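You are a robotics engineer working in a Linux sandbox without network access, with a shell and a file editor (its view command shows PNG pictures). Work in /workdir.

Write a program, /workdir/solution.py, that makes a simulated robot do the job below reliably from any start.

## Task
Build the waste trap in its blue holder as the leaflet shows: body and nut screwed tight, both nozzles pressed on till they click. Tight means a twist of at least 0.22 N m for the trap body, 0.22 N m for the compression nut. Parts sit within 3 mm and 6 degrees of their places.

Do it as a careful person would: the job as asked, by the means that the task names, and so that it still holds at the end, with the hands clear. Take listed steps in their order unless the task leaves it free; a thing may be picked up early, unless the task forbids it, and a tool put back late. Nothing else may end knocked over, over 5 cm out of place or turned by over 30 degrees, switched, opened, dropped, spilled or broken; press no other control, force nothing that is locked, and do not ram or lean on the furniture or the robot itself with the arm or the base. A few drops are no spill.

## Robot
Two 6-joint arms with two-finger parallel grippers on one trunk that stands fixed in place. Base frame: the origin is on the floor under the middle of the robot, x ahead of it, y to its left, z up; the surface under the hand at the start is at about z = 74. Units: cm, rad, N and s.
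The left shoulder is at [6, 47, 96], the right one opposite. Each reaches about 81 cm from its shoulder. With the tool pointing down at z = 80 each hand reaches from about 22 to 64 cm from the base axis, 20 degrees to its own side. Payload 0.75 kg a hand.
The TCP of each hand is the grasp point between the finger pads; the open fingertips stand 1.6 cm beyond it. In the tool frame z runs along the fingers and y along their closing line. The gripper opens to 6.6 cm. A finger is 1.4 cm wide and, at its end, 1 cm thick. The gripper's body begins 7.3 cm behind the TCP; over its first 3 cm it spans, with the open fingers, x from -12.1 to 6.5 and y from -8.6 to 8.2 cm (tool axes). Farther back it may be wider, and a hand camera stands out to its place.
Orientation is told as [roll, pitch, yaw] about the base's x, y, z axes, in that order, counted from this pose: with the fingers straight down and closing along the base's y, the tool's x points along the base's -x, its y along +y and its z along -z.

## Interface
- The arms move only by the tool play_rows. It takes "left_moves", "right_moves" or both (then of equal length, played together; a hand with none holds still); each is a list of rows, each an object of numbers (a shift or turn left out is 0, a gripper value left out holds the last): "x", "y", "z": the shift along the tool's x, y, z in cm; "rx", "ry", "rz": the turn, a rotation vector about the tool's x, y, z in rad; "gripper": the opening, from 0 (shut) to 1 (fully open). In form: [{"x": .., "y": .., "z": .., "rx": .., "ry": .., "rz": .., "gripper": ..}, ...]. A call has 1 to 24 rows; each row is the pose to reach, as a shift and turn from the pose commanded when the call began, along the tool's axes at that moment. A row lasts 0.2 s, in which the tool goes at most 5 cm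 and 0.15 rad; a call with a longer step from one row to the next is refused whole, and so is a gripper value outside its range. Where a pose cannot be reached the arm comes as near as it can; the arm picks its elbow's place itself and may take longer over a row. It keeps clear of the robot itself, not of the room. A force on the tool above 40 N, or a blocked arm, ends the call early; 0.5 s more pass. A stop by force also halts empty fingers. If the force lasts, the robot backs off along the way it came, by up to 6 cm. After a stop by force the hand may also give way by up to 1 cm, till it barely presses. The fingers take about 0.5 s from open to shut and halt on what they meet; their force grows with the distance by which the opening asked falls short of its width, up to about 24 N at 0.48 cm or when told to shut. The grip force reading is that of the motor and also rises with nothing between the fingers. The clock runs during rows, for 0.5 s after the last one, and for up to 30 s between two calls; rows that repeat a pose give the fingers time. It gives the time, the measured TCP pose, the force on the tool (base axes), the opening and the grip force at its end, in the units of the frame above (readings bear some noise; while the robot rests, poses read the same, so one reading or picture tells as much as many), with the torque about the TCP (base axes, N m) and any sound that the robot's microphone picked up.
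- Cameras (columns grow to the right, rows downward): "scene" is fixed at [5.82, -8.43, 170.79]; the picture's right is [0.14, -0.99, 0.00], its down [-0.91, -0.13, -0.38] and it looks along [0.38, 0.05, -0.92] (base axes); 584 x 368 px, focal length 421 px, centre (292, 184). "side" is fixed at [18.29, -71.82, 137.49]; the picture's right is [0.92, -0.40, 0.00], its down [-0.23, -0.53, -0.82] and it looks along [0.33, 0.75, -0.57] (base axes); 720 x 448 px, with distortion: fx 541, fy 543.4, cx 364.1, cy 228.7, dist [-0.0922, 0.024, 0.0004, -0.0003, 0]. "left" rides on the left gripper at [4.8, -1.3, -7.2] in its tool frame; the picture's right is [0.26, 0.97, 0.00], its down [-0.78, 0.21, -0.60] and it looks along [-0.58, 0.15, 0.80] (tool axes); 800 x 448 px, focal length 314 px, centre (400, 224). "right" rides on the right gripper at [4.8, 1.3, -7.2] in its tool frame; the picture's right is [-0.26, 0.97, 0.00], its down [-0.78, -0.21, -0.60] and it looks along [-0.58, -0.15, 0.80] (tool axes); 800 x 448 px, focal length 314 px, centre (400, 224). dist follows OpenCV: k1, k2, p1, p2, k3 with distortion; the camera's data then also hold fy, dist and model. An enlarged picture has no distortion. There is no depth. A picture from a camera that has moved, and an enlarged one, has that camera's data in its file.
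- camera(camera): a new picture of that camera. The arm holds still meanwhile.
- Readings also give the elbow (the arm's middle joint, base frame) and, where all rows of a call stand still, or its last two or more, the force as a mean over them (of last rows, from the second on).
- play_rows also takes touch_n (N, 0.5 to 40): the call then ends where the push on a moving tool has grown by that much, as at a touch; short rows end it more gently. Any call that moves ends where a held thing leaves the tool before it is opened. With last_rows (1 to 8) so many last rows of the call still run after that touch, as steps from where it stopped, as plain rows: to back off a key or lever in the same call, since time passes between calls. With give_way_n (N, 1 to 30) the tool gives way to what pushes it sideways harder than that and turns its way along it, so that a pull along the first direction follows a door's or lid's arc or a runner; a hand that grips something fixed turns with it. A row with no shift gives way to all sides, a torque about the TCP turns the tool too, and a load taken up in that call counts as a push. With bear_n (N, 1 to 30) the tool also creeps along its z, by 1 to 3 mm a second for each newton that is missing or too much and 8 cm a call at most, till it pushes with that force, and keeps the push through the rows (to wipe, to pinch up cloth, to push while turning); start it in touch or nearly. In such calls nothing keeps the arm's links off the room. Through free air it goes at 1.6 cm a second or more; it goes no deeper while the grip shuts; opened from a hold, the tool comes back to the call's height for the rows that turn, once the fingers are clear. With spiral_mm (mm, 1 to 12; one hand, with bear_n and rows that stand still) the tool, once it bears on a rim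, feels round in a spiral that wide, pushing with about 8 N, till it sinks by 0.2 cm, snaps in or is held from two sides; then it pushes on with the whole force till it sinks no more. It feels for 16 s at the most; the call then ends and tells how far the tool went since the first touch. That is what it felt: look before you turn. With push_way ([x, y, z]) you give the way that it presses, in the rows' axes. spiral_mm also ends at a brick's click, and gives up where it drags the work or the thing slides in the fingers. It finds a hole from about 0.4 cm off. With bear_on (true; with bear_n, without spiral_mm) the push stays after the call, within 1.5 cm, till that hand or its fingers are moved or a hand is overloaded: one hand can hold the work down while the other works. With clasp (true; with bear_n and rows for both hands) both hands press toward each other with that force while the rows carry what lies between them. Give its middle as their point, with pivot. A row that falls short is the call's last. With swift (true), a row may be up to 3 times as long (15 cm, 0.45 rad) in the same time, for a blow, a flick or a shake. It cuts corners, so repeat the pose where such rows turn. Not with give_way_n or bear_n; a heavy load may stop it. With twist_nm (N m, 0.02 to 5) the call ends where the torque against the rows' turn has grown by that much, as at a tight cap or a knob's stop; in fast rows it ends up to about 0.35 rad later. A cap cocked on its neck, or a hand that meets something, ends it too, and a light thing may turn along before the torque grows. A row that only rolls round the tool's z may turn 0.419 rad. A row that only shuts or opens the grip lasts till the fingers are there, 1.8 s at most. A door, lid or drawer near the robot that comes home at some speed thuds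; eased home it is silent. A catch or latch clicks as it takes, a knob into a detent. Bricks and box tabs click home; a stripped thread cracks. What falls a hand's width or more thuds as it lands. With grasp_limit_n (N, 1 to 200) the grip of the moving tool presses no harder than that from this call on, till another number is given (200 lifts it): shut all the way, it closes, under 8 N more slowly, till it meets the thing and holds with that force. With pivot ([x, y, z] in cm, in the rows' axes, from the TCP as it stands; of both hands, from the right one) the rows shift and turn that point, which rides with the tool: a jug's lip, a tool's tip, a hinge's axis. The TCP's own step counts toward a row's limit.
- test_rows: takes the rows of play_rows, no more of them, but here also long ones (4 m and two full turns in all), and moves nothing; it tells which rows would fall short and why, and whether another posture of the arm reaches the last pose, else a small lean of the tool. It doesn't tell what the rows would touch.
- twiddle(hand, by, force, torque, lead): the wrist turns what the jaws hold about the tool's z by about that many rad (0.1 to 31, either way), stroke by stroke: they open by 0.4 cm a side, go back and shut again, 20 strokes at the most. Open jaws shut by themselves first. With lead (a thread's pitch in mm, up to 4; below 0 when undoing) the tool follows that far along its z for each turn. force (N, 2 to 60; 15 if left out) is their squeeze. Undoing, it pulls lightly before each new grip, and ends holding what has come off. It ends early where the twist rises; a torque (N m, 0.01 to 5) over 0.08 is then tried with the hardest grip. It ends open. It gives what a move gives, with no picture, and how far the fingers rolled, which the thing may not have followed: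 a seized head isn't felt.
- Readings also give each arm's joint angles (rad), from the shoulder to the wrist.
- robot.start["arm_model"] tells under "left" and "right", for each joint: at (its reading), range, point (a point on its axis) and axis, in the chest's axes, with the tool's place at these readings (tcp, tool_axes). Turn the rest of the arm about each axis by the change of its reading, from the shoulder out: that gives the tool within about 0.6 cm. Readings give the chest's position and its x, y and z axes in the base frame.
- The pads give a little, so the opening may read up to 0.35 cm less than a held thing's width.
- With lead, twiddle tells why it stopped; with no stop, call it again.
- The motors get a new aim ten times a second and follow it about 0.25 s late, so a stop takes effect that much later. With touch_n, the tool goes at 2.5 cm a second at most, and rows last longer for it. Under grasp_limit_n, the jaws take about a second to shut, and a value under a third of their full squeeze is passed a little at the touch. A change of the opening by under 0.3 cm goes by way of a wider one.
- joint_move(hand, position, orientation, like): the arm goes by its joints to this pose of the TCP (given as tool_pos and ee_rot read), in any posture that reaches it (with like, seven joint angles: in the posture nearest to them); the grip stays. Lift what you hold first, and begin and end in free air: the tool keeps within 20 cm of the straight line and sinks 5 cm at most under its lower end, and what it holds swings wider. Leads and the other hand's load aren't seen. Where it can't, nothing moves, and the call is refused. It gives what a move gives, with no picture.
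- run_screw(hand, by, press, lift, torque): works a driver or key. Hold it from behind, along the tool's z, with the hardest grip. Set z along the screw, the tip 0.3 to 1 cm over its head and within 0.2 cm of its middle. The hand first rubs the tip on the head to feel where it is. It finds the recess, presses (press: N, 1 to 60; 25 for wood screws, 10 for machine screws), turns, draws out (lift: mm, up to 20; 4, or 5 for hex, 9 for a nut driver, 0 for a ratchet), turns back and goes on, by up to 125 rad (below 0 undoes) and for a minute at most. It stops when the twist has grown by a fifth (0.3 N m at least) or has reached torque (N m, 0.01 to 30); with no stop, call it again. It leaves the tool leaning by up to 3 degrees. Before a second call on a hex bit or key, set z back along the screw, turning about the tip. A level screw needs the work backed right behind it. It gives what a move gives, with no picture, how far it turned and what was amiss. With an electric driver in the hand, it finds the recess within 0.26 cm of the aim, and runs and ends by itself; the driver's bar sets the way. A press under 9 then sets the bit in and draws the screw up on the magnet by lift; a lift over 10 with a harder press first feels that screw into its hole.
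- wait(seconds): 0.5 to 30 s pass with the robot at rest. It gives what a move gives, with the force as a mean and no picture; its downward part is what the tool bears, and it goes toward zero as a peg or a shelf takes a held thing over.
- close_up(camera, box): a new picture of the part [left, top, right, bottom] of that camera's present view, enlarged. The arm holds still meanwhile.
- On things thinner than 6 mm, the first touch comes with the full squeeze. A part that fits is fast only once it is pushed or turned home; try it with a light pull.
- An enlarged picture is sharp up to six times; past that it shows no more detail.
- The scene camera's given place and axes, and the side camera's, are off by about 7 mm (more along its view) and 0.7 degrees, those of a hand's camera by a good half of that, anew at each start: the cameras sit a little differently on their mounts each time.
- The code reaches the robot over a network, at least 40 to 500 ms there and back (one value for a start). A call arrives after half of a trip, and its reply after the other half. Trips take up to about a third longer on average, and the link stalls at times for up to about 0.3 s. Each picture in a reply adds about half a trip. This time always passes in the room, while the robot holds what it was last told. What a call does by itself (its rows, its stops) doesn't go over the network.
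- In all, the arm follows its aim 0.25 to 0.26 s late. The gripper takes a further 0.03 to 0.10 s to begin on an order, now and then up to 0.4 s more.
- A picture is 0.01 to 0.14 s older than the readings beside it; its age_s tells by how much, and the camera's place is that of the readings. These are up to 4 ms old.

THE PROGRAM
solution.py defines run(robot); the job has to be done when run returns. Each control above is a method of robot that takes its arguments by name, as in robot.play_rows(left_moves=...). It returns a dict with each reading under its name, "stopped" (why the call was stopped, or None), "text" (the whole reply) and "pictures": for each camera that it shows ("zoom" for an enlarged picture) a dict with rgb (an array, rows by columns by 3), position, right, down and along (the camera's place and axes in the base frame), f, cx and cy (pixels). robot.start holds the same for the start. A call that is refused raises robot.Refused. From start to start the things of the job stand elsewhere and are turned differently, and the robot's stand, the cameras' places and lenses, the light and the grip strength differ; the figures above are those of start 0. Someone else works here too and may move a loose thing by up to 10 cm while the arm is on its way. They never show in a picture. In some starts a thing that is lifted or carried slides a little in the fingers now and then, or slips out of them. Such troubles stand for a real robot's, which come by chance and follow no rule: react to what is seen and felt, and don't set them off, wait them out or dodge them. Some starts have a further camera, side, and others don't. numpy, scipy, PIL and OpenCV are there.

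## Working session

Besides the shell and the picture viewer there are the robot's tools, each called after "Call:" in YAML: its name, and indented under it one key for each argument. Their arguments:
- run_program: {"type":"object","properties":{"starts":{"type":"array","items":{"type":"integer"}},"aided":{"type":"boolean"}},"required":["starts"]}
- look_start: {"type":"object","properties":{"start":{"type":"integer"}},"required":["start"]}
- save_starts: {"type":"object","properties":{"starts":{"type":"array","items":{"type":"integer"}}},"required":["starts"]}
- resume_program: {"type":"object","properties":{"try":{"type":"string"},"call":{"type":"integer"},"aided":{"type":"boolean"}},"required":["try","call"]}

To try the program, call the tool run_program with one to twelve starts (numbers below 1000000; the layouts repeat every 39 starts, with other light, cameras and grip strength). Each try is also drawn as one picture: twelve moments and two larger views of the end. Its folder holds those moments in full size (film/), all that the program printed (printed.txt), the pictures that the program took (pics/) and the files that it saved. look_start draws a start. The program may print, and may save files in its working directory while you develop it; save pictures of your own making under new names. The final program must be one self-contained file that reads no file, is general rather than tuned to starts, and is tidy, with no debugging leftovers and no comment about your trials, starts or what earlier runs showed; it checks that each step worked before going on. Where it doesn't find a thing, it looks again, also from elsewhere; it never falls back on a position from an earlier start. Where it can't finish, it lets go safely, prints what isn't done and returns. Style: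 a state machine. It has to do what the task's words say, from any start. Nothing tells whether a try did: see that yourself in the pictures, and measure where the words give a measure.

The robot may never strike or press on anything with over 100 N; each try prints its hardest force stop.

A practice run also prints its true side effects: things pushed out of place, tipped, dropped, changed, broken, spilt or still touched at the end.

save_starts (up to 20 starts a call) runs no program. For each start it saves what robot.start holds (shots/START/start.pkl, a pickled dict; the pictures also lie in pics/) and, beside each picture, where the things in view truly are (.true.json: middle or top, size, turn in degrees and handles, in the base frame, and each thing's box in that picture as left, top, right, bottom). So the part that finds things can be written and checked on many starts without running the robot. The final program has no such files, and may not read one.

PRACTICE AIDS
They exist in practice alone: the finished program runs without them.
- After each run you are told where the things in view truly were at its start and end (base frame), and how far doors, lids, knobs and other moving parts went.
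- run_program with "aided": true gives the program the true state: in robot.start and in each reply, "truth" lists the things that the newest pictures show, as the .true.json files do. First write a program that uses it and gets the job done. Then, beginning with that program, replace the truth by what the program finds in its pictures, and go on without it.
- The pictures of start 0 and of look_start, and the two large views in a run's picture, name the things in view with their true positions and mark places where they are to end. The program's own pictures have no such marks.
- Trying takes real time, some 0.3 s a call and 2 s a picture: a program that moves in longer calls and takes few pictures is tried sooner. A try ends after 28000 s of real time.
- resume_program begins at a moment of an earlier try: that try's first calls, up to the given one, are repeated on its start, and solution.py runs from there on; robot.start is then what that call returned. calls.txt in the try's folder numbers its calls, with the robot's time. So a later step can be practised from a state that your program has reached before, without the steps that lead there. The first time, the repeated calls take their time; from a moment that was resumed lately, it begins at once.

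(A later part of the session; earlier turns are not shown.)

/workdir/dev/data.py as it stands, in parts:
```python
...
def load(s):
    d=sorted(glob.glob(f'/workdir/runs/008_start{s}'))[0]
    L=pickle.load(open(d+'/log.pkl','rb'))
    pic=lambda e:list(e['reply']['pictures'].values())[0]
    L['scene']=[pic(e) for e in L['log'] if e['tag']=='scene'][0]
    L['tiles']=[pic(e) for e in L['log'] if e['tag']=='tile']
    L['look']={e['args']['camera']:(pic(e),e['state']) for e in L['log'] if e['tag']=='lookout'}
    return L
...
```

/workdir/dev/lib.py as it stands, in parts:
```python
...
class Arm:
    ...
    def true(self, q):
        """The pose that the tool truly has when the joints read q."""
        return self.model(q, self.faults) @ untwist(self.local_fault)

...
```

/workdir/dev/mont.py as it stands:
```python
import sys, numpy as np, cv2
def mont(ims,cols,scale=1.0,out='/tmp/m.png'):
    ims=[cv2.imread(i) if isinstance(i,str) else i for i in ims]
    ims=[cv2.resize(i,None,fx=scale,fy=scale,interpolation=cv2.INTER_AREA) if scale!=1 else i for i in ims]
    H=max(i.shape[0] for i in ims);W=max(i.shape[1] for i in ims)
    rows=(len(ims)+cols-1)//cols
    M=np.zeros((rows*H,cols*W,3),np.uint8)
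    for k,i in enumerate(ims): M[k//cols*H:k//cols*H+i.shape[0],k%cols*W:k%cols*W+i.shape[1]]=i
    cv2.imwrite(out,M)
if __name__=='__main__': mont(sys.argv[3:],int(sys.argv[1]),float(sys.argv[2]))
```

```bash
cd /workdir/dev; cat p4_shapes.py p5_find.py p6_linkage.py
```

```text
# ---------------------------------------------------------------- the things of the job, z = 0 at the foot

def turned(paint, *profile, at=None):
    return Lathe(profile, paint, at)


def holder_shape():
    wall = [(3.92, 1.2), (3.92, 2.82), (2.8, 2.82), (2.61, 2.65), (2.61, 1.2)]
    sides = [Block([(*hexagon(r)[j], z) for r, z in wall for j in (k - 1, k)], SLATE) for k in range(6)]
    screws = [turned(STEEL, (0, 1.1), (0.3, 1.1), (0.3, 1.42), (0, 1.42), at=pose((x, y, 0)))
              for x in (-4, 4) for y in (-5, 5)]
    return Solid(box(-4.98, 4.98, -5.97, 5.97, 0, 1.2, SLATE), *sides, *screws)


def leaflet_shape():
    """A sheet that leans back from its foot; only its lower edges stand out against the table."""
    sheet = [[(0.525 * z + back, y, z) for back in (0, 0.3) for z in heights for y in (-21, 21)]
             for heights in ((0.1, 10), (10, 26.3))]
    return Solid(Block(sheet[0], WHITE, [(0, 1), (0, 2), (1, 3)]), Block(sheet[1], WHITE, []))


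def body_shape():
    shell = turned(WHITE, (2.9, 0), (2.9, 5.77), (2.2, 5.77), (2.2, 7.8), (1.89, 7.8), (1.64, 7.35),
                   (1.64, 5.5), (2.5, 5.5), (2.5, 0))
    outlet = turned(WHITE, (0, 2.51), (1.6, 2.51), (1.6, 4.52), (1.95, 4.52), (1.95, 6), (1.33, 6), (1.33, 3),
                    (0, 3), at=pose((0, 0, 3.48), rot_y(np.pi / 2)))
    return Solid(shell, outlet)


def pipe_shape():
    tube = turned(WHITE, (1.28, 0), (1.6, 0), (1.6, 10.03), (2.1, 10.03), (2.1, 11.5), (1.28, 11.5))
    sockets = [turned(WHITE, (0, 6.4), (1.255, 6.4), (1.255, 9.5), (0.86, 9.5), (0.86, 8), (0, 8),
                      at=pose((side * 4.8, 0, 0))) for side in (-1, 1)]
    arms = [turned(WHITE, (0, 1.36), (0.91, 1.36), (0.91, 3.9), (0, 3.9),
                   at=pose((0, 0, 7), rot_y(side * np.pi / 2))) for side in (-1, 1)]
    return Solid(tube, *sockets, *arms)


def finger_shape(side):
    """One finger in the tool frame, with y counted from its pad."""
    mirror = [1, side, 1]
    blade = [(0.87, -0.04, 1.6), (0.87, 0.16, 1.6), (-0.11, -0.04, 1.6), (-0.11, 0.16, 1.6),
             (1.78, 0.4, -3), (1.78, 2.18, -3), (-2.11, 0.51, -4), (-2.11, 2.2, -4)]
    root = [(1.8, 0.5, -3), (1.8, 2.3, -3), (-2.3, 0.6, -4), (-2.3, 2.3, -4),
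            (-3.4, 0.8, -7.3), (-3.4, 2.4, -7.3), (2.2, 0.7, -7.3), (2.2, 2.4, -7.3)]
    knuckle = [(2 + 1.25 * np.cos(t), y, 1.25 * np.sin(t) - 5.6) for t in np.arange(10) * np.pi / 5
               for y in (0.55, 2.35)]
    return Solid(Block(np.multiply(blade, mirror), BLACK, [(1, 5), (0, 2), (2, 6)]),
                 Block(np.multiply(root, mirror), BLACK, []), Block(np.multiply(knuckle, mirror), BLACK, []))


FINGERS = {side: finger_shape(side) for side in (1, -1)}

SHAPES = {
    "holder": holder_shape(),
    "mat": Solid(box(-12, 22, -25, 25, -1, -0.5, MAT, [])),
    "board": Solid(box(-3.6, 3.6, -19, 19, 0, 0.78, SAGE), box(-3.4, 3.4, 14.15, 15.9, 0.78, 1.58, SAGE),
                   turned(SAGE, (0, 0.78), (1.21, 0.78), (1.21, 2.85), (0, 2.85), at=pose((0, -12.5, 0)))),
    "leaflet": leaflet_shape(),
    "bottom": Solid(prism(hexagon(2.44), 0, 2.02, WHITE),
                    turned(WHITE, (0, 2.02), (2.82, 2.02), (2.82, 4.06), (2.44, 4.06), (2.44, 5.6), (2.11, 5.6),
                           (2.11, 2.48), (0, 2.48))),
    "catcher": Solid(turned(BLUE, (0, 0), (1.85, 0), (1.97, 0.15), (1.97, 2.28), (1.73, 2.28), (1.73, 0.2),
                            (0.355, 0.2), (0.355, 3.78), (0.65, 3.78), (0.65, 5), (0, 5))),
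    "seal": Solid(turned(BLACK, (2.57, 0), (2.825, 0), (2.88, 0.055), (2.88, 0.445), (2.825, 0.5), (2.57, 0.5),
                         (2.515, 0.445), (2.515, 0.055))),
    "body": body_shape(),
    "cone": Solid(turned(RED, (1.65, 0), (1.72, 0), (1.87, 0.45), (2.145, 0.45), (2.145, 0.9), (1.68, 0.9))),
    "nut": Solid(turned(GREY, (2.3, 0), (2.64, 0), (2.64, 2.2), (1.78, 2.2), (1.64, 2.05), (1.64, 1.9),
                        (2.3, 1.9))),
    "pipe": pipe_shape(),
    "valve": Solid(turned(YELLOW, (0, 0), (0.69, 0), (0.8, 0.12), (0.8, 1.47), (0.6, 1.47), (0.6, 2.68),
                          (0.48, 2.8), (0, 2.8))),
    "nozzle": Solid(turned(GREY, (1.3, 0), (1.62, 0), (1.62, 1.3), (1.02, 1.3), (1.05, 3.8), (0.9, 4.4),
                           (0.68, 4.4), (0.68, 1), (1.3, 1))),
    "washer": Solid(turned(GREEN, (0.95, 0), (1.2, 0), (1.2, 0.73), (1.99, 0.73), (1.99, 1.2), (0.95, 1.2))),
}


# ---------------------------------------------------------------- finding things in pictures

# The turn after which a thing looks the same again; round things have none.
PERIOD = {"holder": np.pi, "board": 2 * np.pi, "leaflet": 2 * np.pi, "bottom": np.pi / 3, "body": 2 * np.pi,
          "pipe": np.pi}
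FURNITURE = ("holder", "board", "leaflet")
RINGS = ("seal", "cone", "washer")


class Thing(Frame):
    """One thing of the job: loose on the table, riding in a hand, or built in."""

    def __init__(self, name, T, parents=()):
        self.name, self.link = name, Link(T)
        super().__init__(*parents, self.link, solid=SHAPES[name])
        self.paint, self.built = self.solid.pieces[0].paint, False

    def hang(self, parents):
        """Makes the thing ride with other links from now on, where it is."""
        self.link = Link(inverse(Frame(*parents).T) @ self.T)
        self.links = (*parents, self.link)

    @property
    def middle(self):
        return carry(self.T, self.solid.middle)

    def doubt(self, across, height, tilt, turn):
        """Sets how far a fit may move the thing from where it is now believed to be."""
        if lean(self.T) > 0.1:
            across = height = max(across, height)
            tilt = turn = max(tilt, turn)
        self.link.believe([across, across, height, tilt, tilt, turn if self.name in PERIOD else 1e-3])

    def trust(self):
        """Leaves a fit little freedom with a loose thing, less with a built one, and none with the rest."""
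        if self.built:
            self.doubt(0.03, 0.01, 0.003, 0.01)
        elif self.name == "holder" or len(self.links) > 1:
            self.link.believe(None)
        else:
            self.doubt(0.1, 0.01, 0.002, 0.01)


def attitudes(name):
    """The orientations in which a thing may rest, each with a handicap for being unusual."""
    if name in FURNITURE:
        turns = np.arange(-0.24, 0.25, 0.06)
        return [(rot_z(a + b), 0.0) for a in turns for b in ((0, np.pi) if name == "board" else (0,))]
    upright = [rot_z(a) for a in np.arange(0, PERIOD.get(name, 0.1), np.pi / 12)]
    tilts = [] if name in RINGS else [0.9, np.pi / 2] if name == "pipe" else [np.pi / 2]
    fallen = [rot_z(a) @ rot_x(tilt) for tilt in tilts for a in np.arange(20) * np.pi / 10]
    inverted = [] if name in ("seal", "catcher") else [R @ rot_x(np.pi) for R in upright]
    return [(R, 0.0) for R in upright] + [(R, 0.08) for R in fallen] + [(R, 0.15) for R in inverted]


def support_height(points, room):
    """The height of the table, or of the board or holder on it, under each point."""
    heights = np.full(len(points), TABLE)
    for thing in room:
        if thing.name in ("holder", "board"):
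            local = carry(inverse(thing.T), points)
            for piece in thing.solid.pieces:
                low, high = piece.corners.min(axis=0), piece.corners.max(axis=0)
                over = ((local[:, :2] > low[:2]) & (local[:, :2] < high[:2])).all(axis=1)
                heights[over] = np.maximum(heights[over], TABLE + high[2])
    return heights


def dropped(name, T, room=()):
    """The pose T moved up or down till the thing rests on what is under it."""
    points = carry(T, SHAPES[name].corners)
    return shifted(T, UP * (support_height(points, room) - points[:, 2]).max())


def cover(view, things):
    """The pixels that the things hide."""
    hidden = np.zeros(view.size[::-1], np.uint8)
    for thing in things:
        for piece in thing.solid.pieces:
            pixels = view.project(carry(thing.T, piece.corners)).clip(-1e4, 1e4)
            cv2.fillConvexPoly(hidden, cv2.convexHull(pixels.round().astype(np.int32)), 1)
    return hidden


def spots(view, image, solid, low, high):
    """Places over a stretch of the table where the image shows a blot of the solid's size, best first."""
    blur = 0.35 * np.prod(np.ptp(solid.corners, axis=0)[:2]) ** 0.5
    step, margin = blur / 5, 3 * blur
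    x, y = np.meshgrid(*(np.arange(a - margin, b + margin, step) for a, b in zip(low, high)))
    grid = np.stack([x, y, np.full(x.shape, TABLE + solid.middle[2])], axis=-1)
    pixels = view.project(grid)
    seen = lookup(image, pixels)[..., 0] * view.holds(pixels, 0)
    blot = cv2.GaussianBlur(seen, (0, 0), 5) - 0.7 * cv2.GaussianBlur(seen, (0, 0), 12)
    peak = (blot == ndimage.maximum_filter(blot, 11)) & (blot > 0.02)
    peak &= ((grid[..., :2] > low) & (grid[..., :2] < high)).all(axis=-1)
    return grid[peak][np.argsort(-blot[peak])]


def grain(image, floor):
    """The direction of an image's edges as a doubled angle, of full length where they are clear."""
    dx, dy = (cv2.Sobel(np.float32(image), -1, *way, scale=0.25).reshape(*image.shape[:2], -1)
              for way in ((1, 0), (0, 1)))
    power = (dx * dx + dy * dy).sum(axis=2) + floor ** 2
    return (dx * dx - dy * dy).sum(axis=2) / power, 2 * (dx * dy).sum(axis=2) / power


def matches(view, image, name, spot):
    """Scores the thing's silhouette in each attitude near a spot: (score, handicap, pose), best first."""
    solid, eye = SHAPES[name], view.camera.T[:3, 3]
    step = np.clip(solid.radius / 20, 0.1, 0.5)
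    half, slack = int(solid.radius / step) + 4, int(0.7 * solid.radius / step) + 2
    grid = np.mgrid[-half - slack:half + slack + 1, -half - slack:half + slack + 1].transpose(1, 2, 0)
    grid = spot + step * grid @ swing(UP, spot - eye).T[:2]
    pixels = view.project(grid)
    seen, edges = lookup(image, pixels)[..., 0] * view.holds(pixels, 0), grain(lookup(view.rgb, pixels), 25)
    rays, found = unit(grid[slack:-slack, slack:-slack] - eye).reshape(-1, 3), []
    for R, handicap in attitudes(name):
        T = pose(spot - R @ solid.middle, R)
        inside = np.uint8(cast([(solid, T)], eye, rays)[3] == 0).reshape(2 * half + 1, -1)
        around, rim = cv2.dilate(inside, np.ones((7, 7), np.uint8)) - inside, grain(inside, 0.3)
        kernels = [inside / inside.sum() - around / around.sum(), *(rim / np.hypot(*rim).sum())]
        score = sum(cv2.matchTemplate(layer, np.float32(kernel), cv2.TM_CCORR)
                    for layer, kernel in zip([seen, *edges], kernels)) / 2
        row, column = np.unravel_index(score.argmax(), score.shape)
        ray = grid[row + half, column + half] - eye
        place = eye + ray * (carry(dropped(name, T), solid.middle)[2] - eye[2]) / ray[2]
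        found.append((score.max() - handicap, handicap, pose(place - R @ solid.middle, R)))
    return sorted(found, key=lambda match: -match[0])


def agreement(views, thing, room):
    """From 0 to 1: how much of the thing's outline the views bear out. Also how many points show."""
    weights = [np.zeros(0)]
    for view in views:
        if len(outline := Outline(view, thing, room, 4.0)):
            outline.search(3)
            weights.append(outline.misfit(2.5)[1])
    weights = np.concatenate(weights)
    return weights.sum() / (len(weights) + 3), len(weights)


def seat(view, name, T, room):
    """A thing fitted to the view from a rough pose, resting on what lies under it."""
    ray = carry(T, SHAPES[name].middle) - view.camera.T[:3, 3]
    if name not in FURNITURE:
        T = shifted(T, ray * (dropped(name, T, room)[2, 3] - T[2, 3]) / ray[2])
    thing = Thing(name, T)
    thing.doubt(2.0, *((0.01, 0.001) if name in FURNITURE else (0.2, 0.02)), 0.15)
    widest = max(0.12 * thing.solid.radius * view.f / np.linalg.norm(ray), 5)
    fit([view], [thing], room + [thing], np.geomspace(widest, 2, 3 if widest < 8 else 5), [thing.link])
    return thing


def find(view, name, low, high, room, places=6):
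    """The likeliest thing of that name over a stretch of the table, and its merit from 0 to 1."""
    solid, best = SHAPES[name], (0.0, None)
    paint = solid.pieces[0].paint
    image = view.map(paint) * (1 - cover(view, [thing for thing in room if thing.paint == paint]))
    middle = np.array([*np.add(low, high) / 2, TABLE + solid.middle[2]])
    for spot in [middle] if name in ("board", "leaflet") else spots(view, image, solid, low, high)[:places]:
        tried = []
        for score, handicap, T in matches(view, image, name, spot):
            if len(tried) == 3 or score < max(best[0] - 0.2, 0.1):
                break
            if not any(T[:3, 2] @ R[:, 2] > 0.8 and (name != "board" or T[:3, 0] @ R[:, 0] > 0) for R in tried):
                tried.append(T[:3, :3])
                thing = seat(view, name, T, room)
                merit = (score + agreement([view], thing, room + [thing])[0] - handicap) / 2
                best = max(best, (merit, thing), key=lambda result: result[0])
        if best[0] > 0.62:
            break
    return best


def mosaic(whole, tiles):
    """A picture enlarged, with sharp tiles laid into it at its own brightness."""
    zoom = round(tiles[0]["f"] / whole["f"])
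    rgb = cv2.resize(np.float32(whole["rgb"]), None, fx=zoom, fy=zoom, interpolation=cv2.INTER_LINEAR)
    joined = dict(whole, rgb=rgb, **{key: zoom * whole[key] for key in ("f", "cx", "cy")})
    for tile in tiles:
        k = joined["f"] / tile["f"]
        onto = np.array([[k, 0, joined["cx"] - 0.5 - k * (tile["cx"] - 0.5)],
                         [0, k, joined["cy"] - 0.5 - k * (tile["cy"] - 0.5)]])
        laid = cv2.warpAffine(np.float32(tile["rgb"]), onto, rgb.shape[1::-1], borderValue=(-1e6,) * 3)
        there = laid[..., 0] >= 0
        rgb[there] = laid[there] * np.median((rgb[there] + 1) / (laid[there] + 1))
    return joined


def mat_colour(picture, camera, points):
    """The colour of the brown mat in a picture, from points that mostly lie on it."""
    view = View(picture, camera)
    pixels = view.project(points)
    colours = lookup(view.rgb, pixels[view.holds(pixels)])
    light, tint, _ = shades(colours).T
    return np.median(colours[(light > 4.1) & (tint > 0.03) & (tint < 0.2)], axis=0)


def spread_points(low, high, gap):
    return np.array([(x, y, TABLE) for x in np.arange(low[0], high[0], gap)
                     for y in np.arange(low[1], high[1], gap)])


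# ---------------------------------------------------------------- arm geometry

UPPER_ARM, FOREARM, WRIST = np.array([5.955, 0.0, 30.0]), 30.0, 19.97
DOWN = np.diag([-1.0, 1.0, -1.0])


def hand_axes(yaw, pitch=0.0):
    """Tool axes with the fingers down, then swung toward the heading yaw by pitch."""
    return rot_z(yaw) @ rot_y(-pitch) @ DOWN


class Linkage:
    """The six joints of one arm."""

    def __init__(self, model, chest):
        self.shoulder = np.array(model["point"][1]) + chest
        self.sense = -np.sign(model["axis"][0][2])
        self.limits = np.delete(np.array(model["range"]), 2, axis=0)

    def chain(self, q):
        """Elbow, wrist and tool pose at joint angles q."""
        R = rot_z(-self.sense * q[0]) @ rot_y(q[1])
        elbow = self.shoulder + R @ UPPER_ARM
        R = R @ rot_y(q[2] - np.pi / 2)
        wrist = elbow + FOREARM * R[:, 0]
        R = R @ rot_x(-self.sense * q[3]) @ rot_y(q[4]) @ rot_x(-self.sense * q[5])
        return elbow, wrist, pose(wrist + WRIST * R[:, 0], R @ rot_y(np.pi / 2))

    def tool(self, q):
        return self.chain(q)[2]

    def solve(self, T):
        """Joint angles for a tool pose, elbow up and wrist bent down, or None beyond reach."""
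        w = T[:3, 3] - WRIST * T[:3, 2] - self.shoulder
        upper, span = np.linalg.norm(UPPER_ARM), np.linalg.norm(w)
        if not 12 < span < upper + FOREARM - 0.01:
            return None
        bearing, r = np.arctan2(w[1], w[0]), np.hypot(w[0], w[1])
        tip = np.arctan2(r, w[2]) - np.arccos((upper ** 2 + span ** 2 - FOREARM ** 2) / (2 * upper * span))
        slope = np.arctan2(upper * np.cos(tip) - w[2], r - upper * np.sin(tip))
        q1 = tip - np.arctan2(UPPER_ARM[0], UPPER_ARM[2])
        W = (rot_z(bearing) @ rot_y(slope)).T @ T[:3, :3] @ rot_y(-np.pi / 2)
        rolls = np.arctan2(W[1, 0], -W[2, 0]), np.arctan2(W[0, 1], W[0, 2])
        return np.array([-self.sense * bearing, q1, slope + np.pi / 2 - q1, -self.sense * rolls[0],
                         np.arccos(np.clip(W[0, 0], -1, 1)), -self.sense * rolls[1]])

    def allows(self, q, margin=0.0):
        """Whether q keeps off the joints' stops, a stretched elbow and a straight wrist."""
        inside = (q > self.limits[:, 0] + 0.03 + margin) & (q < self.limits[:, 1] - 0.03 - margin)
        return inside.all() and q[2] > 0.36 + margin and q[4] > 0.15 + margin

    def bearing(self, p):
        return np.arctan2(p[1] - self.shoulder[1], p[0] - self.shoulder[0])
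```

```bash
cd /workdir/dev; cat p7_arm.py p8_room.py p9_plan.py
```

```text
# ---------------------------------------------------------------- one arm with its hand and camera

OPEN = 6.6
# Half the dead band that friction gives each joint: the command must lead the joint by this much.
DEAD_BAND = np.array([0.002, 0.0135, 0.007, 0.003, 0.003, 0.002])
# How far the readings may be off: the six joints, the shoulder's place, and the hand on the wrist.
FAULT_SPREAD = np.array([0.008, 0.012, 0.012, 0.035, 0.035, 0.06, 0.4, 0.4, 0.4, 0.1, 0.1, 0.25, 0.005, 0.005, 0.02])
LOCAL_SPREAD = np.array([0.08, 0.08, 0.08, 0.004, 0.004, 0.004])


class Arm:
    """Moves one hand by true poses. Its pictures teach it how these differ from its readings."""

    def __init__(self, robot, side):
        self.robot, self.side, self.held = robot, side, None
        self.linkage = Linkage(robot.start["arm_model"][side], np.array(robot.start["chest position"]))
        self.faults, self.fault_spread, self.local_fault = np.zeros(15), np.diag(FAULT_SPREAD ** 2), np.zeros(6)
        self.tool, self.lead, self.gains = Link(np.eye(4)), np.zeros(6), np.ones(3)
        self.pads = {sign: Link(np.eye(4)) for sign in FINGERS}
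        self.fingers = [Frame(self.tool, self.pads[sign], solid=FINGERS[sign]) for sign in FINGERS]
        self.q = np.delete(robot.start[side + "_joint angles"], 2)
        self.fitted_at = self.q
        self.read(robot.start)
        self.mount = inverse(self.linkage.tool(self.q)) @ camera_pose(robot.start["pictures"][side])
        self.eye = Link(self.mount)
        self.camera = Frame(self.tool, self.eye)
        self.home = self.joints(pose((24, np.sign(self.linkage.shoulder[1]) * 45, 106), DOWN))

    def model(self, q, faults):
        return shifted(self.linkage.tool(q + faults[:6]), faults[6:9]) @ untwist(faults[9:])

    def true(self, q):
        """The pose that the tool truly has when the joints read q."""
        return self.model(q, self.faults) @ untwist(self.local_fault)

    def joints(self, T):
        """The joint readings that put the tool truly at T, or None beyond reach."""
        T = T @ inverse(untwist(self.faults[9:]) @ untwist(self.local_fault))
        q = self.linkage.solve(shifted(T, -self.faults[6:9]))
        return None if q is None else q - self.faults[:6]

    def note(self, reading):
        q = self.linkage.solve(reading)
        if q is not None:
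            self.local_fault *= np.exp(-np.abs(q - self.q).max() / 0.4)
            self.q = q
        self.tool.T = self.true(self.q)

    def read(self, reply):
        value = {key[len(self.side) + 1:]: item for key, item in reply.items() if key.startswith(self.side + "_")}
        self.note(pose(value["tool_pos"], Rotation.from_euler("xyz", value["ee_rot"]).as_matrix() @ DOWN))
        self.opening, self.reply = value["opening"], reply
        self.force, self.moment = np.array(value.get("mean force", value["force"])), np.array(value["moment"])
        for sign, pad in self.pads.items():
            pad.T = pose((0, sign * self.opening / 2, 0))

    def view(self, target=None, zoom=1.0):
        """A new picture from the hand's camera; with a zoom, enlarged around a point."""
        if zoom > 1:
            first = self.robot.start["pictures"][self.side]
            size, local = np.array(first["rgb"].shape[1::-1]), carry(inverse(self.camera.T), target)
            centre = np.array([first["cx"], first["cy"]]) + first["f"] * local[:2] / local[2]
            corner = np.clip(centre - size / zoom / 2, 0, size - size / zoom)
            reply = self.robot.close_up(camera=self.side, box=np.r_[corner, corner + size / zoom].tolist())
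        else:
            reply = self.robot.camera(camera=self.side)
        picture, before = next(iter(reply["pictures"].values())), self.q
        self.note(camera_pose(picture) @ inverse(self.mount))
        self.lead = self.lead - (self.q - before)
        return View(picture, self.camera, self.gains)

    def find_fingers(self, view):
        """Learns from the open fingers in a view how the camera truly sits on the hand."""
        self.eye.believe([0.3, 0.3, 0.4, 0.004, 0.004, 0.004])
        align(view, self.fingers, self.fingers, self.eye)
        fit([view], self.fingers, self.fingers, (8, 4, 2), [self.eye])
        self.eye.believe(None)

    def fault_slopes(self):
        here = inverse(self.model(self.q, self.faults))
        return np.column_stack([twist(here @ self.model(self.q, self.faults + step)) / 1e-4
                                for step in 1e-4 * np.eye(15)])

    def doubt(self):
        """Lets a fit move the tool as far as its true pose is still unknown."""
        slopes = self.fault_slopes()
        self.tool.T = self.model(self.q, self.faults)
        self.tool.believe(slopes @ self.fault_spread @ slopes.T + np.diag(LOCAL_SPREAD ** 2))
        self.tool.T = self.true(self.q)

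    def learn(self):
        """Takes the fitted pose of the tool into the estimate of the readings' faults."""
        gain = self.fault_spread @ self.fault_slopes().T @ np.linalg.inv(self.tool.spread)
        self.faults = self.faults + gain @ self.tool.drift()
        self.fault_spread = self.fault_spread + 0.7 * gain @ (self.tool.fitted_spread - self.tool.spread) @ gain.T
        self.local_fault, self.fitted_at = twist(inverse(self.model(self.q, self.faults)) @ self.tool.T), self.q

    def play(self, path, opening=None, touching=False, **options):
        """Follows joint readings row by row, with the command ahead of each joint by its dead band.

        In free air the command then falls back, so that the joints rest. In touch it stays as a push."""
        last, lead, wanted, commands = self.q, self.lead, np.clip(self.lead, -DEAD_BAND, DEAD_BAND), []
        for q in path:
            moving = np.abs(q - last) > 0.0015
            wanted, last = np.where(moving, np.sign(q - last) * DEAD_BAND, wanted), np.where(moving, q, last)
            lead = wanted if len(path) < 4 else lead + np.clip(wanted - lead, -0.008, 0.008)
            commands.append(q + lead)
        if path and not touching:
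            commands += [commands[-1], commands[-1], path[-1]]
        before, through = self.q, self.command(commands, opening, **options)
        if not touching:
            self.lead = np.where(np.abs(self.q - before) > 0.002, 0.6, 0.0) * self.lead
        return through

    def command(self, commands, opening=None, **options):
        """Sends joint commands as they are, and tells whether they all ran."""
        for first in range(0, len(commands), 24):
            origin, part = inverse(self.linkage.tool(self.q + self.lead)), commands[first:first + 24]
            grip = {} if opening is None else {"gripper": min(opening / OPEN, 1.0)}
            rows = [dict(zip(("x", "y", "z", "rx", "ry", "rz"), twist(origin @ self.linkage.tool(q)).tolist()), **grip)
                    for q in part]
            self.send("play_rows", **{self.side + "_moves": rows}, **options)
            if self.reply["stopped"]:
                return False
            self.lead = part[-1] - self.q
        return True

    def send(self, control, **arguments):
        self.read(getattr(self.robot, control)(**arguments))
        self.lead = np.zeros(6)

    def stay(self, opening=None, rows=1, **options):
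        """Holds the command as it is, and moves only the fingers."""
        aim, row = self.q + self.lead, {"x": 0.0} if opening is None else {"gripper": min(opening / OPEN, 1.0)}
        self.send("play_rows", **{self.side + "_moves": [row] * rows}, **options)
        self.lead = aim - self.q

    def line(self, T, pace):
        """Joint readings along the straight way to a true pose, as far as the arm reaches."""
        start, turn = self.tool.T, rot_log(self.tool.T[:3, :3].T @ T[:3, :3])
        shift, path = T[:3, 3] - start[:3, 3], []
        count = int(max(np.linalg.norm(shift) / pace, np.linalg.norm(turn) / min(0.06 * pace, 0.1))) + 1
        for share in np.arange(1, count + 1) / count:
            q = self.joints(pose(start[:3, 3] + share * shift, start[:3, :3] @ rot_exp(share * turn)))
            if q is None or not self.linkage.allows(q) or np.abs(q - (path[-1] if path else self.q)).max() > 1:
                break
            path.append(q)
        return path

    def move(self, T, pace=1.5, **options):
        return self.play(self.line(T, pace), **options)

    def sweep(self, q, pace=3.8):
        """Goes to joint readings q by the direct way of the joints, starting and ending gently."""
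        shares = np.linspace(0, 1, 41)
        poses = [self.linkage.tool(self.q + share * (q - self.q)) for share in shares]
        steps = np.array([twist(inverse(a) @ b) for a, b in zip(poses, poses[1:])])
        rows = np.maximum(np.linalg.norm(steps[:, :3], axis=1) / pace, np.linalg.norm(steps[:, 3:], axis=1) / 0.115)
        count = int(rows.sum()) + 4
        speed = np.minimum(np.minimum(np.arange(count) + 1, count - np.arange(count)) / 3, 1)
        shares = np.interp(np.cumsum(speed) / speed.sum() * rows.sum(), np.r_[0, np.cumsum(rows)], shares)
        return self.play([self.q + share * (q - self.q) for share in shares])

    def miss(self, T, point):
        """How far a point of the tool is from where the pose T would put it."""
        return carry(self.tool.T, point) - carry(T, point)

    def settle(self, T, point=(0, 0, 0), across=0.05, height=0.15, tries=6):
        """Corrects small errors of a point of the tool, at last by the light wrist joints alone."""
        for _ in range(tries):
            miss, turn = self.miss(T, point), rot_log(self.tool.T[:3, :3] @ T[:3, :3].T)
            if abs(miss[2]) > height or np.linalg.norm(miss[:2]) > 0.3 or np.linalg.norm(turn) > 0.025:
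                self.move(T)
            elif np.linalg.norm(miss[:2]) > across:
                self.play([self.q + self.wrist_turn(-miss[:2], point)])
            else:
                return True
        return False

    def wrist_turn(self, shift, point):
        """The turn of the wrist that shifts a point of the tool sideways by that much."""
        turns = np.eye(6)[3:5]
        slopes = np.column_stack([self.miss(self.true(self.q - 0.001 * turn), point)[:2] / 0.001 for turn in turns])
        return np.linalg.solve(slopes.T @ slopes + 4 * np.eye(2), slopes.T @ shift) @ turns


# ---------------------------------------------------------------- what is known of the room

PARTS = ("pipe", "body", "bottom", "nut", "nozzle", "nozzle", "catcher", "seal", "cone", "washer", "valve", "valve")
# Stretches of the table, counted from the holder, on which things are looked for.
STRETCH = {"board": ((11, -6), (23, 6)), "leaflet": ((24, -20), (40, 20))}
BENCH = ((-14, -40), (29, 40))
FOUND = 0.3


class Room:
    """The things on the bench, as the scene camera and the hands' cameras have shown them."""

    def __init__(self, robot, arms):
        self.robot, self.arms, self.things, self.holder = robot, arms, [], None
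        self.scene = Frame(Link(camera_pose(robot.start["pictures"]["scene"]), [0.7] * 3 + [0.012] * 3))
        self.gains = np.ones(3)

    def named(self, name):
        return [thing for thing in self.things if thing.name == name]

    def without(self, *left_out):
        return [thing for thing in self.things if thing not in left_out]

    def in_sight(self):
        """Everything that a picture may show."""
        return self.things + [finger for arm in self.arms for finger in arm.fingers]

    def stretch(self, name):
        return self.holder.T[:2, 3] + np.array(STRETCH.get(name, BENCH))

    def overview(self):
        """A sharp view of the bench from the scene camera, or None if the holder doesn't show."""
        whole = self.robot.camera(camera="scene")["pictures"]["scene"]
        if self.holder is None:
            self.gains = MAT_COLOUR / mat_colour(whole, self.scene, spread_points((33, -14), (55, 18), 0.7))
            merit, holder = find(View(whole, self.scene, self.gains), "holder", (20, -30), (65, 30), [])
            if merit < FOUND:
                return None
            self.holder, self.things = holder, [holder, Thing("mat", np.eye(4), [holder.link])]
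        view = View(whole, self.scene)
        pixels = view.project(spread_points(*self.stretch("bench"), 2.0))
        pixels, size = pixels[view.holds(pixels, 0)], view.size / 3
        low, span = pixels.min(axis=0), np.ptp(pixels, axis=0)
        corners = itertools.product(*(np.linspace(a, a + max(b - c, 0), int(b / c) + 1)
                                      for a, b, c in zip(low, span, size)))
        boxes = [np.r_[corner, corner + size].tolist() for corner in np.minimum(list(corners), view.size - size)
                 if ((pixels > corner) & (pixels < corner + size)).all(axis=1).sum() > 8]
        tiles = [self.robot.close_up(camera="scene", box=box)["pictures"]["zoom"] for box in boxes]
        view = View(mosaic(whole, tiles), self.scene, self.gains)
        view.expose(self.things)
        return view

    def search(self, view, name, stretch=None):
        """Adds the thing of that name to the room if the view shows it."""
        stretch = self.stretch(name) if stretch is None else stretch
        merit, thing = find(view, name, *stretch, self.things)
        if merit < 0.45 and name in ("pipe", "body", "bottom"):
            again = find(view, name, *stretch, self.without(*self.named("leaflet")), 14)
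            merit, thing = max((merit, thing), again, key=lambda result: result[0])
        if merit < (FOUND if name in PARTS else 0.15):
            return None
        self.things.append(thing)
        return thing

    def missing(self):
        wanted = ("board", "leaflet") + PARTS
        return [name for i, name in enumerate(wanted) if len(self.named(name)) <= wanted[:i].count(name)]

    def calibrate(self, overview):
        """Ties the scene camera, both hands and all things together. The hands must face the bench."""
        shown = self.without(*self.named("mat"))
        for thing in shown:
            thing.doubt(3.0, *((0.01, 0.001) if thing.name in FURNITURE else (0.05, 0.02)), 0.1)
        fit([overview], shown, self.things, (5, 3))
        views = [overview]
        for arm in self.arms:
            picture = self.robot.camera(camera=arm.side)["pictures"][arm.side]
            mat = carry(self.holder.T, spread_points((-11, -23), (12, 23), 0.7) - TABLE * UP)
            arm.gains = MAT_COLOUR / mat_colour(picture, arm.camera, mat)
            views.append(View(picture, arm.camera, arm.gains))
            arm.find_fingers(views[-1])
            arm.tool.believe([1.5] * 3 + [0.06] * 3)
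            align(views[-1], shown, self.in_sight(), arm.tool)
            fit(views[-1:], shown, self.in_sight(), links=[arm.tool])
            views[-1].expose(self.in_sight())
            fitted = arm.tool.T
            arm.doubt()
            arm.tool.T = fitted
        fit(views, shown, self.in_sight(), (6, 4, 3))
        for arm in self.arms:
            arm.learn()
        for link in self.scene.links + self.holder.links:
            link.believe(None)
        return views

    def look(self, arm, loosened=(), target=None, zoom=1.0, helper=None):
        """Takes a picture from a hand, and fits that hand and the things in view to it.

        The loosened things keep the doubt that they were given; the others hardly move."""
        view = arm.view(target, zoom)
        view.expose(self.in_sight())
        eye = view.camera.T
        shown = [thing for thing in self.without(*self.named("mat"))
                 if 0 < (thing.middle - eye[:3, 3]) @ eye[:3, 2] < 45]
        for thing in shown:
            if thing not in loosened:
                thing.trust()
        arm.doubt()
        if np.abs(arm.q - arm.fitted_at).max() > 0.25:
            align(view, [thing for thing in shown if thing is not arm.held], self.in_sight(), arm.tool)
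        fit([view], shown, self.in_sight())
        arm.learn()
        return view


# ---------------------------------------------------------------- keeping clear, and choosing grasps

def lattice(x, y, z, gap):
    return np.array(list(itertools.product(*(np.linspace(a, b, int((b - a) / gap) + 2) for a, b in (x, y, z)))))


def finger_points():
    depths = np.r_[np.arange(1.6, -1, -0.4), np.arange(-1.5, -7.4, -0.8)]
    known = [-7.3, -4, -3, 0, 1.6]
    return np.array([(x, y, z) for z in depths
                     for x in np.linspace(np.interp(z, known, [-3.4, -2.3, -1.9, -0.8, -0.7]),
                                          np.interp(z, known, [3.3, 3.0, 1.8, 1.2, 0.9]), 3)
                     for y in np.interp(z, known, [0.7, 0.5, 0.4, 0, 0]) + np.array([0, np.interp(z, known, [1.8, 1.8, 1.8, 1.2, 1.0])])])


FINGER_POINTS = finger_points()
BODY_POINTS = np.vstack([lattice((-3.3, 2.6), (-8.6, 8.6), (-10.4, -7.2), 2.0),
                         lattice((-4, 3.5), (-4, 4), (-20, -10), 3.0),
                         lattice((-12.2, -3), (-2.8, 2.8), (-14, -7.3), 2.5),
                         lattice((2.5, 6.6), (-2.8, 2.8), (-11, -6.8), 2.0)])


def hand_points(opening):
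    """Points all over the gripper in the tool frame, and the room that each needs beyond the fingertips'."""
    finger = FINGER_POINTS + [0, opening / 2, 0]
    points = np.vstack([finger, finger * [1, -1, 1], BODY_POINTS])
    return points, np.clip(-0.1 * points[:, 2], 0, 0.8)


def clearance(points, needs, things, enough):
    """How far the points keep from the things beyond their needs, up to enough."""
    least = enough
    for thing in things:
        local = carry(inverse(thing.T), points)
        for piece, (middle, radius) in zip(thing.solid.pieces, thing.solid.balls):
            near = ((local - middle) ** 2).sum(axis=1) < (radius + needs + enough) ** 2
            if near.any():
                least = min(least, (piece.distance(local[near]) - needs[near]).min())
    return least


def arm_clearance(arm, q, things, enough):
    """How far the whole arm and its load keep from the things and the table at joint readings q."""
    T, (elbow, wrist, _) = arm.true(q), arm.linkage.chain(q)
    points, needs = hand_points(arm.opening)
    load = carry(arm.held.link.T, arm.held.solid.corners) if arm.held else np.zeros((0, 3))
    points = np.vstack([carry(T, points), carry(T, load), np.linspace(elbow, wrist, 8)])
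    needs = np.r_[needs, np.zeros(len(load)), np.full(8, 4.5)]
    return min(clearance(points, needs, things, enough), (points[:, 2] - needs).min() - TABLE)


def route(arm, goal, things):
    """Joint readings to sweep through to reach goal, as low as is safe, or None."""
    def raised(q, height):
        T = arm.true(q)
        inward = unit((arm.linkage.shoulder - T[:3, 3]) * [1, 1, 0])
        options = (arm.joints(shifted(T, height * (UP + pull * inward))) for pull in (0, 0.4, 0.8))
        return next((via for via in options if via is not None and arm.linkage.allows(via)), q)

    def slack(a, b):
        shares = np.linspace(0, 1, int(np.abs(b - a).max() / 0.05) + 2)[1:]
        return min(arm_clearance(arm, a + share * (b - a), things, 3.0) for share in shares)

    wanted = min(2.5, *(arm_clearance(arm, q, things, 3.0) - 0.3 for q in (arm.q, goal)))
    for up, down in sorted(itertools.product((0, 4, 9, 15, 22), repeat=2), key=sum):
        stops = [raised(arm.q, up)] * (up > 0) + [raised(goal, down)] * (down > 0) + [goal]
        if all(slack(a, b) >= wanted for a, b in zip([arm.q] + stops, stops)):
            return stops
    return None


# For each part: its width where it is gripped, how high above its foot the fingertips end, and the usual pitch.
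GRIPS = {"bottom": (5.64, 2.5, 0.2), "catcher": (1.3, 3.95, 0.1), "seal": (5.76, -0.25, 0.1), "body": (4.4, 6.1, 0.0),
         "cone": (4.29, 0.25, 0.1), "nut": (5.28, 0.6, 0.0), "pipe": (4.2, 9.9, 0.0), "valve": (1.2, 1.7, 0.2),
         "nozzle": (2.08, 1.6, 0.1), "washer": (3.98, 0.5, 0.1)}
PINCH = np.array([0.1, 0.0, 1.0])


def grasp(name, yaw, pitch):
    """The tool's pose in the frame of a part that it grips."""
    R = hand_axes(yaw, pitch)
    return pose(UP * (GRIPS[name][1] + 0.6 * np.cos(pitch) + 0.7 * abs(np.sin(pitch))) - R @ PINCH, R)


def ease(arm, T, opening, things, rise=5.0):
    """From 0 down: how comfortably the hand comes down to the pose T from above."""
    joints = [arm.joints(shifted(T, height * UP)) for height in (0, rise)]
    if any(q is None or not arm.linkage.allows(q, 0.04) for q in joints):
        return -np.inf
    points, needs = hand_points(opening)
    points = carry(T, points)
    if (points[:, 2] - 2 * needs).min() < TABLE - 0.1:
        return -np.inf
    swept = np.vstack([points + height * UP for height in (0, 0.4 * rise, rise)])
    room = clearance(swept, np.tile(needs, 3), things, 0.6)
    strain = sum(max(0.8 - q[2], 0) + max(0.5 - q[4], 0) + 0.03 * q[5] ** 2 + 0.1 * q[3] ** 2 for q in joints) / 2
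    return 2 * (room - 0.6) + 6 * min(room - 0.1, 0) - strain


class Transfer:
    """A way to take a thing from where it is to a goal pose with one hand."""

    def __init__(self, score, arm, hold, goal, opening):
        self.score, self.arm, self.hold, self.goal, self.opening = score, arm, hold, goal, opening


def best_transfer(arms, thing, holds, goals, others):
    """The easiest transfer with one of the (cost, grasp) holds to one of the (cost, pose) goals, or None."""
    width, best = GRIPS[thing.name][0], Transfer(-4.0, None, None, None, None)
    opening = min(width + 1.6, OPEN)
    picks = [(ease(arm, thing.T @ hold, opening, others) - cost, arm, hold) for arm in arms for cost, hold in holds]
    for score, arm, hold in sorted(picks, key=lambda pick: -pick[0])[:60]:
        for cost, goal in goals:
            if score - cost > best.score:
                total = score - cost + ease(arm, goal @ hold, min(width + 0.8, OPEN), others)
                if total > best.score:
                    best = Transfer(total, arm, hold, goal, opening)
    return best if best.arm else None
```

```bash
cd /workdir; ls runs/019_start4; cat runs/019_start4/log.txt | head -60
```

```text
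calls.txt
film
film.png
log.txt
pics
printed.txt
solution.py
v_016.jpg
v_018.jpg
v_020.jpg
v_025.jpg
v_027.jpg
v_029.jpg
v_038.jpg
v_041.jpg
v_043.jpg
v_047.jpg
v_051.jpg
v_053.jpg
v_063.jpg
v_066.jpg
v_068.jpg
  look 16 left tool moved [ 0.2  -0.05 -0.01] [0.2 0.1 0.2]  2.2s
  hex [(np.float64(0.4), 0), (np.float64(0.4), 10), (np.float64(0.4), 20), (np.float64(0.4), 30), (np.float64(0.4), 40), (np.float64(0.41), 51)] was 0 truth [1.0]
bottom left score -0.07 pitch 11.0
  look 18 left tool moved [0.01 0.05 0.07] [-0.2  0.1  0.1]  1.8s
  look 20 left tool moved [ 0.02 -0.02 -0.01] [-0.  0.  0.]  0.8s
  down [-0.16  0.11 -0.12] settled [ 0.05 -0.04 -0.07] agreement [  0.06 360.  ]
  gripped 5.52 of 5.64 32.0 [ 0.05 -0.   -0.06]
  look 25 left tool moved [ 0.02 -0.03  0.02] [ 0. -0. -0.] bottom[0.14 0.04 0.02] 0.7s
  in hand moved [-0.12  0.03 -0.  ] [-0.1 -0.1  0. ] opening 5.52 agreement [  0.39 358.  ]
  look 27 left tool moved [ 0.04 -0.21  0.03] [ 0.  -0.  -0.2] bottom[-0.23 -0.07 -0.07] 2.5s
  in hand moved [-0.  0.  0.] [-0.  -0.1  0. ] opening 5.52 agreement [  0.46 359.  ]
  look 29 left tool moved [ 0.   -0.    0.01] [-0. -0. -0.]  0.9s
  in hand moved [ 0. -0. -0.] [-0. -0.  0.] opening 5.52 agreement [  0.47 358.  ]
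  insert 0 [ 0.14 -0.1   2.53] lean 0.5 F [-7. 12.  9.] op 5.52
  insert 0 [ 0.17 -0.13  2.49] lean 0.4 F [-9. 14. 14.] op 5.52
  insert 1 [ 0.15 -0.07  1.86] lean 0.9 F [-5. 11. -1.] op 5.47
  insert 0 [ 0.16 -0.11  1.16] lean 0.6 F [-6.  9.  5.] op 5.46
  look 38 left tool moved [-0.03  0.03  0.02] [0.  0.1 0. ]  0.8s
  released [ 0.02 -0.01  1.2 ] lean 0.1 F [  7. -11.  -1.] op 6.48 agreement [  0.56 308.  ]
  truth bottom [ 0.4 -0.6] 75.2 t0 y-148;
catcher right score -0.32 pitch 6.0
  look 41 right tool moved [ 0.01 -0.12  0.06] [-0.2  0.1 -0.3]  2.6s
  look 43 right tool moved [-0.01  0.04 -0.03] [-0. -0. -0.]  0.8s
  down [-0.   -0.08 -0.12] settled [-0.   -0.08 -0.12] agreement [  0.14 300.  ]
  gripped 1.14 of 1.3 32.5 [-0.   -0.09 -0.12]
  look 47 right tool moved [ 0.01  0.01 -0.01] [ 0. -0.  0.]  0.9s
  in hand moved [ 0.01 -0.01 -0.04] [ 0.  -0.2 -0. ] opening 1.14 agreement [  0.4 256. ]
  look 51 right tool moved [-0.06 -0.21  0.08] [ 0.3 -0.1  0.3] catcher[ 0.23  0.   -0.09] 2.1s
  in hand moved [ 0.   -0.   -0.01] [-0. -0.  0.] opening 1.14 agreement [  0.42 257.  ]
  look 53 right tool moved [-0.01 -0.02  0.01] [-0. -0. -0.]  1.0s
  in hand moved [ 0.   -0.   -0.01] [ 0.   0.2 -0. ] opening 1.14 agreement [  0.4 258. ]
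  insert 0 [-0.07  0.06  4.94] lean 0.1 F [4. 6. 4.] op 1.14
  insert 0 [-0.13 -0.15  3.99] lean 0.6 F [ -9. -16.   0.] op 1.14
  insert 0 [-0.19 -0.02  3.07] lean 0.4 F [ -9. -16.   1.] op 1.14
  insert 0 [-0.14 -0.11  2.24] lean 0.4 F [-3. -5.  2.] op 1.14
  insert 0 [0.16 0.19 2.07] lean 0.5 F [ 5.  8. 10.] op 1.15
  look 63 right tool moved [-0.03 -0.01 -0.01] [-0. -0.  0.] catcher[0.02 0.08 0.11] 1.0s
  released [0.   0.04 2.18] lean 0.1 F [ 4.  7. -2.] op 6.57 agreement [  0.42 200.  ]
  truth bottom [ 0.4 -0.6] 75.2 t0 y-150; catcher [ 0.5 -0.5] 77.3 t0 y66;
seal left score -0.28 pitch 6.0
  look 66 left tool moved [-0.07 -0.01  0.  ] [ 0.   0.2 -0. ] leaflet[ 0.18 -0.01  0.  ] seal[-0.26  0.16 -0.01] 1.4s
  look 68 left tool moved [ 0.04  0.01 -0.03] [0.  0.2 0.1] leaflet[ 0.14 -0.01  0.  ] seal[-0.16  0.05  0.  ] 0.5s
  down [ 0.01 -0.04 -0.13] settled [ 0.09  0.01 -0.01] agreement [  0.07 150.  ]
  gripped 0.0 of 5.76 23.2 [0.08 0.01 0.  ]
Traceback (most recent call last):
  File "solution.py", line 1577, in run
    try: f(robot)
         ~^^^^^^^
  File "solution.py", line 1584, in run
    job.plan(step); job.pick(); job.hover(step); ok=job.insert(step)
                    ~~~~~~~~^^
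  File "solution.py", line 1392, in pick
    self.grip(arm, part)
    ~~~~~~~~~^^^^^^^^^^^
  File "solution.py", line 1400, in grip
    raise Trouble("grip")
<run_path>.Trouble: grip
```

```bash
cd /workdir; python3 dev/mont.py 2 0.9 runs/019_start4/v_066.jpg runs/019_start4/v_068.jpg runs/019_start19/v_038.jpg runs/019_start19/v_040.jpg; tail -5 runs/019_start4/calls.txt; cat runs/019_start4/printed.txt
```

```text
68 169.1 s camera
69 171.4 s play_rows
70 172.8 s play_rows
71 174.3 s play_rows
72 175.5 s play_rows
```

View /tmp/m.png

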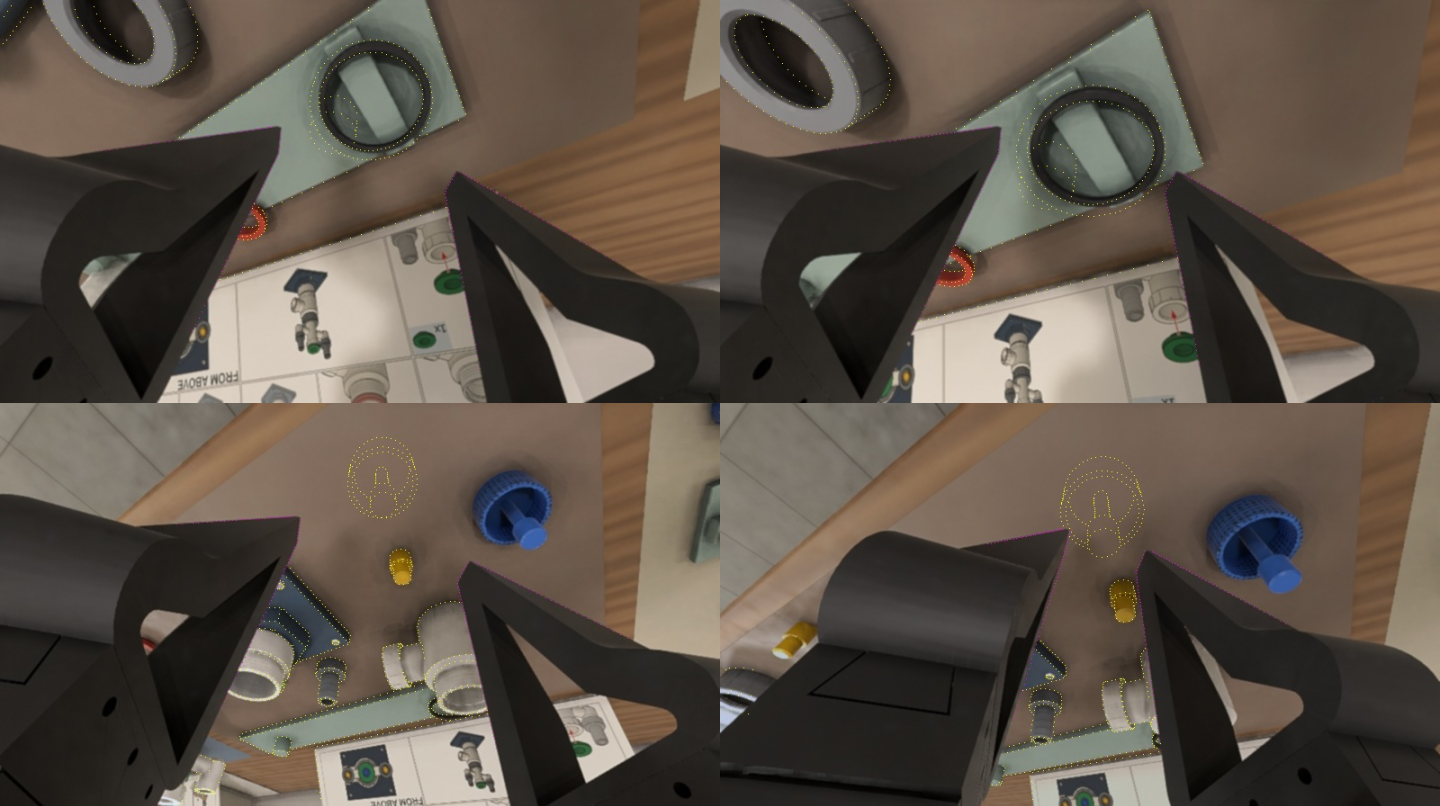

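```bash
cd /workdir; cat dev/data.py; cat > /tmp/b.py <<'E'
import json,glob,numpy as np
for s in range(25):
    t=json.load(open(glob.glob(f'shots/{s}/pics/*scene.true.json')[0]))
    t=t if isinstance(t,list) else t.get('things',t)
    d={}
    for u in t: d.setdefault(u['name'],[]).append(u)
    if s==0: print(d.keys()); print(d['parts board'], d['trap body'])
    h=[u for u in t if 'holder' in u['name']][0]['centre']
    def rel(n): return np.round(np.array(d[n][0]['centre'])-[h[0],h[1],74],1) if n in d else None
    b=d['trap body'][0]['centre'] if 'trap body' in d else [0,0,0]
    print(s,h[:2],'board',rel('parts board'),d['parts board'][0]['yaw'],'seal',rel('large seal'),'body',rel('trap body'), 'reach',round(min(np.hypot(b[0]-6,b[1]-47),np.hypot(b[0]-6,b[1]+47))))
E
python3 /tmp/b.py
```

```text
import pickle,glob,numpy as np,cv2
def load(s):
    d=sorted(glob.glob(f'/workdir/runs/008_start{s}'))[0]
    L=pickle.load(open(d+'/log.pkl','rb'))
    pic=lambda e:list(e['reply']['pictures'].values())[0]
    L['scene']=[pic(e) for e in L['log'] if e['tag']=='scene'][0]
    L['tiles']=[pic(e) for e in L['log'] if e['tag']=='tile']
    L['look']={e['args']['camera']:(pic(e),e['state']) for e in L['log'] if e['tag']=='lookout'}
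    return L
def mosaic(whole,tiles,zoom=3):
    rgb=cv2.resize(whole['rgb'],None,fx=zoom,fy=zoom,interpolation=cv2.INTER_CUBIC)
    out=dict(whole,rgb=rgb,f=whole['f']*zoom,cx=whole['cx']*zoom,cy=whole['cy']*zoom)
    for t in tiles:
        k=out['f']/t['f']
        M=np.array([[k,0,out['cx']-.5-k*(t['cx']-.5)],[0,k,out['cy']-.5-k*(t['cy']-.5)]])
        cv2.warpAffine(t['rgb'],M,rgb.shape[1::-1],rgb,cv2.INTER_LINEAR,cv2.BORDER_TRANSPARENT)
    return out
dict_keys(['trap bottom', 'crumb catcher', 'large seal', 'cone washer', 'inlet pipe', 'check valve', 'inlet washer', 'trap body', 'compression nut', 'hose nozzle', 'cloth rail', 'white jet', 'parts board', 'hub nut'])
[{'name': 'parts board', 'centre': [58.5, -4.0, 75.5], 'size': [38.0, 7.2, 3.0], 'yaw': -90.0, 'tilt': 0, 'foot_top_z': [74.0, 77.0], 'box': [228, 118, 376, 162]}] [{'name': 'trap body', 'centre': [38.4, 12.8, 77.9], 'size': [8.9, 5.8, 7.8], 'yaw': 165.0, 'tilt': 0, 'foot_top_z': [74.0, 81.8], 'box': [204, 177, 237, 218]}]Traceback (most recent call last):
  File "/tmp/b.py", line 8, in <module>
    h=[u for u in t if 'holder' in u['name']][0]['centre']
      ~~~~~~~~~~~~~~~~~~~~~~~~~~~~~~~~~~~~~~~^^^
IndexError: list index out of range
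```

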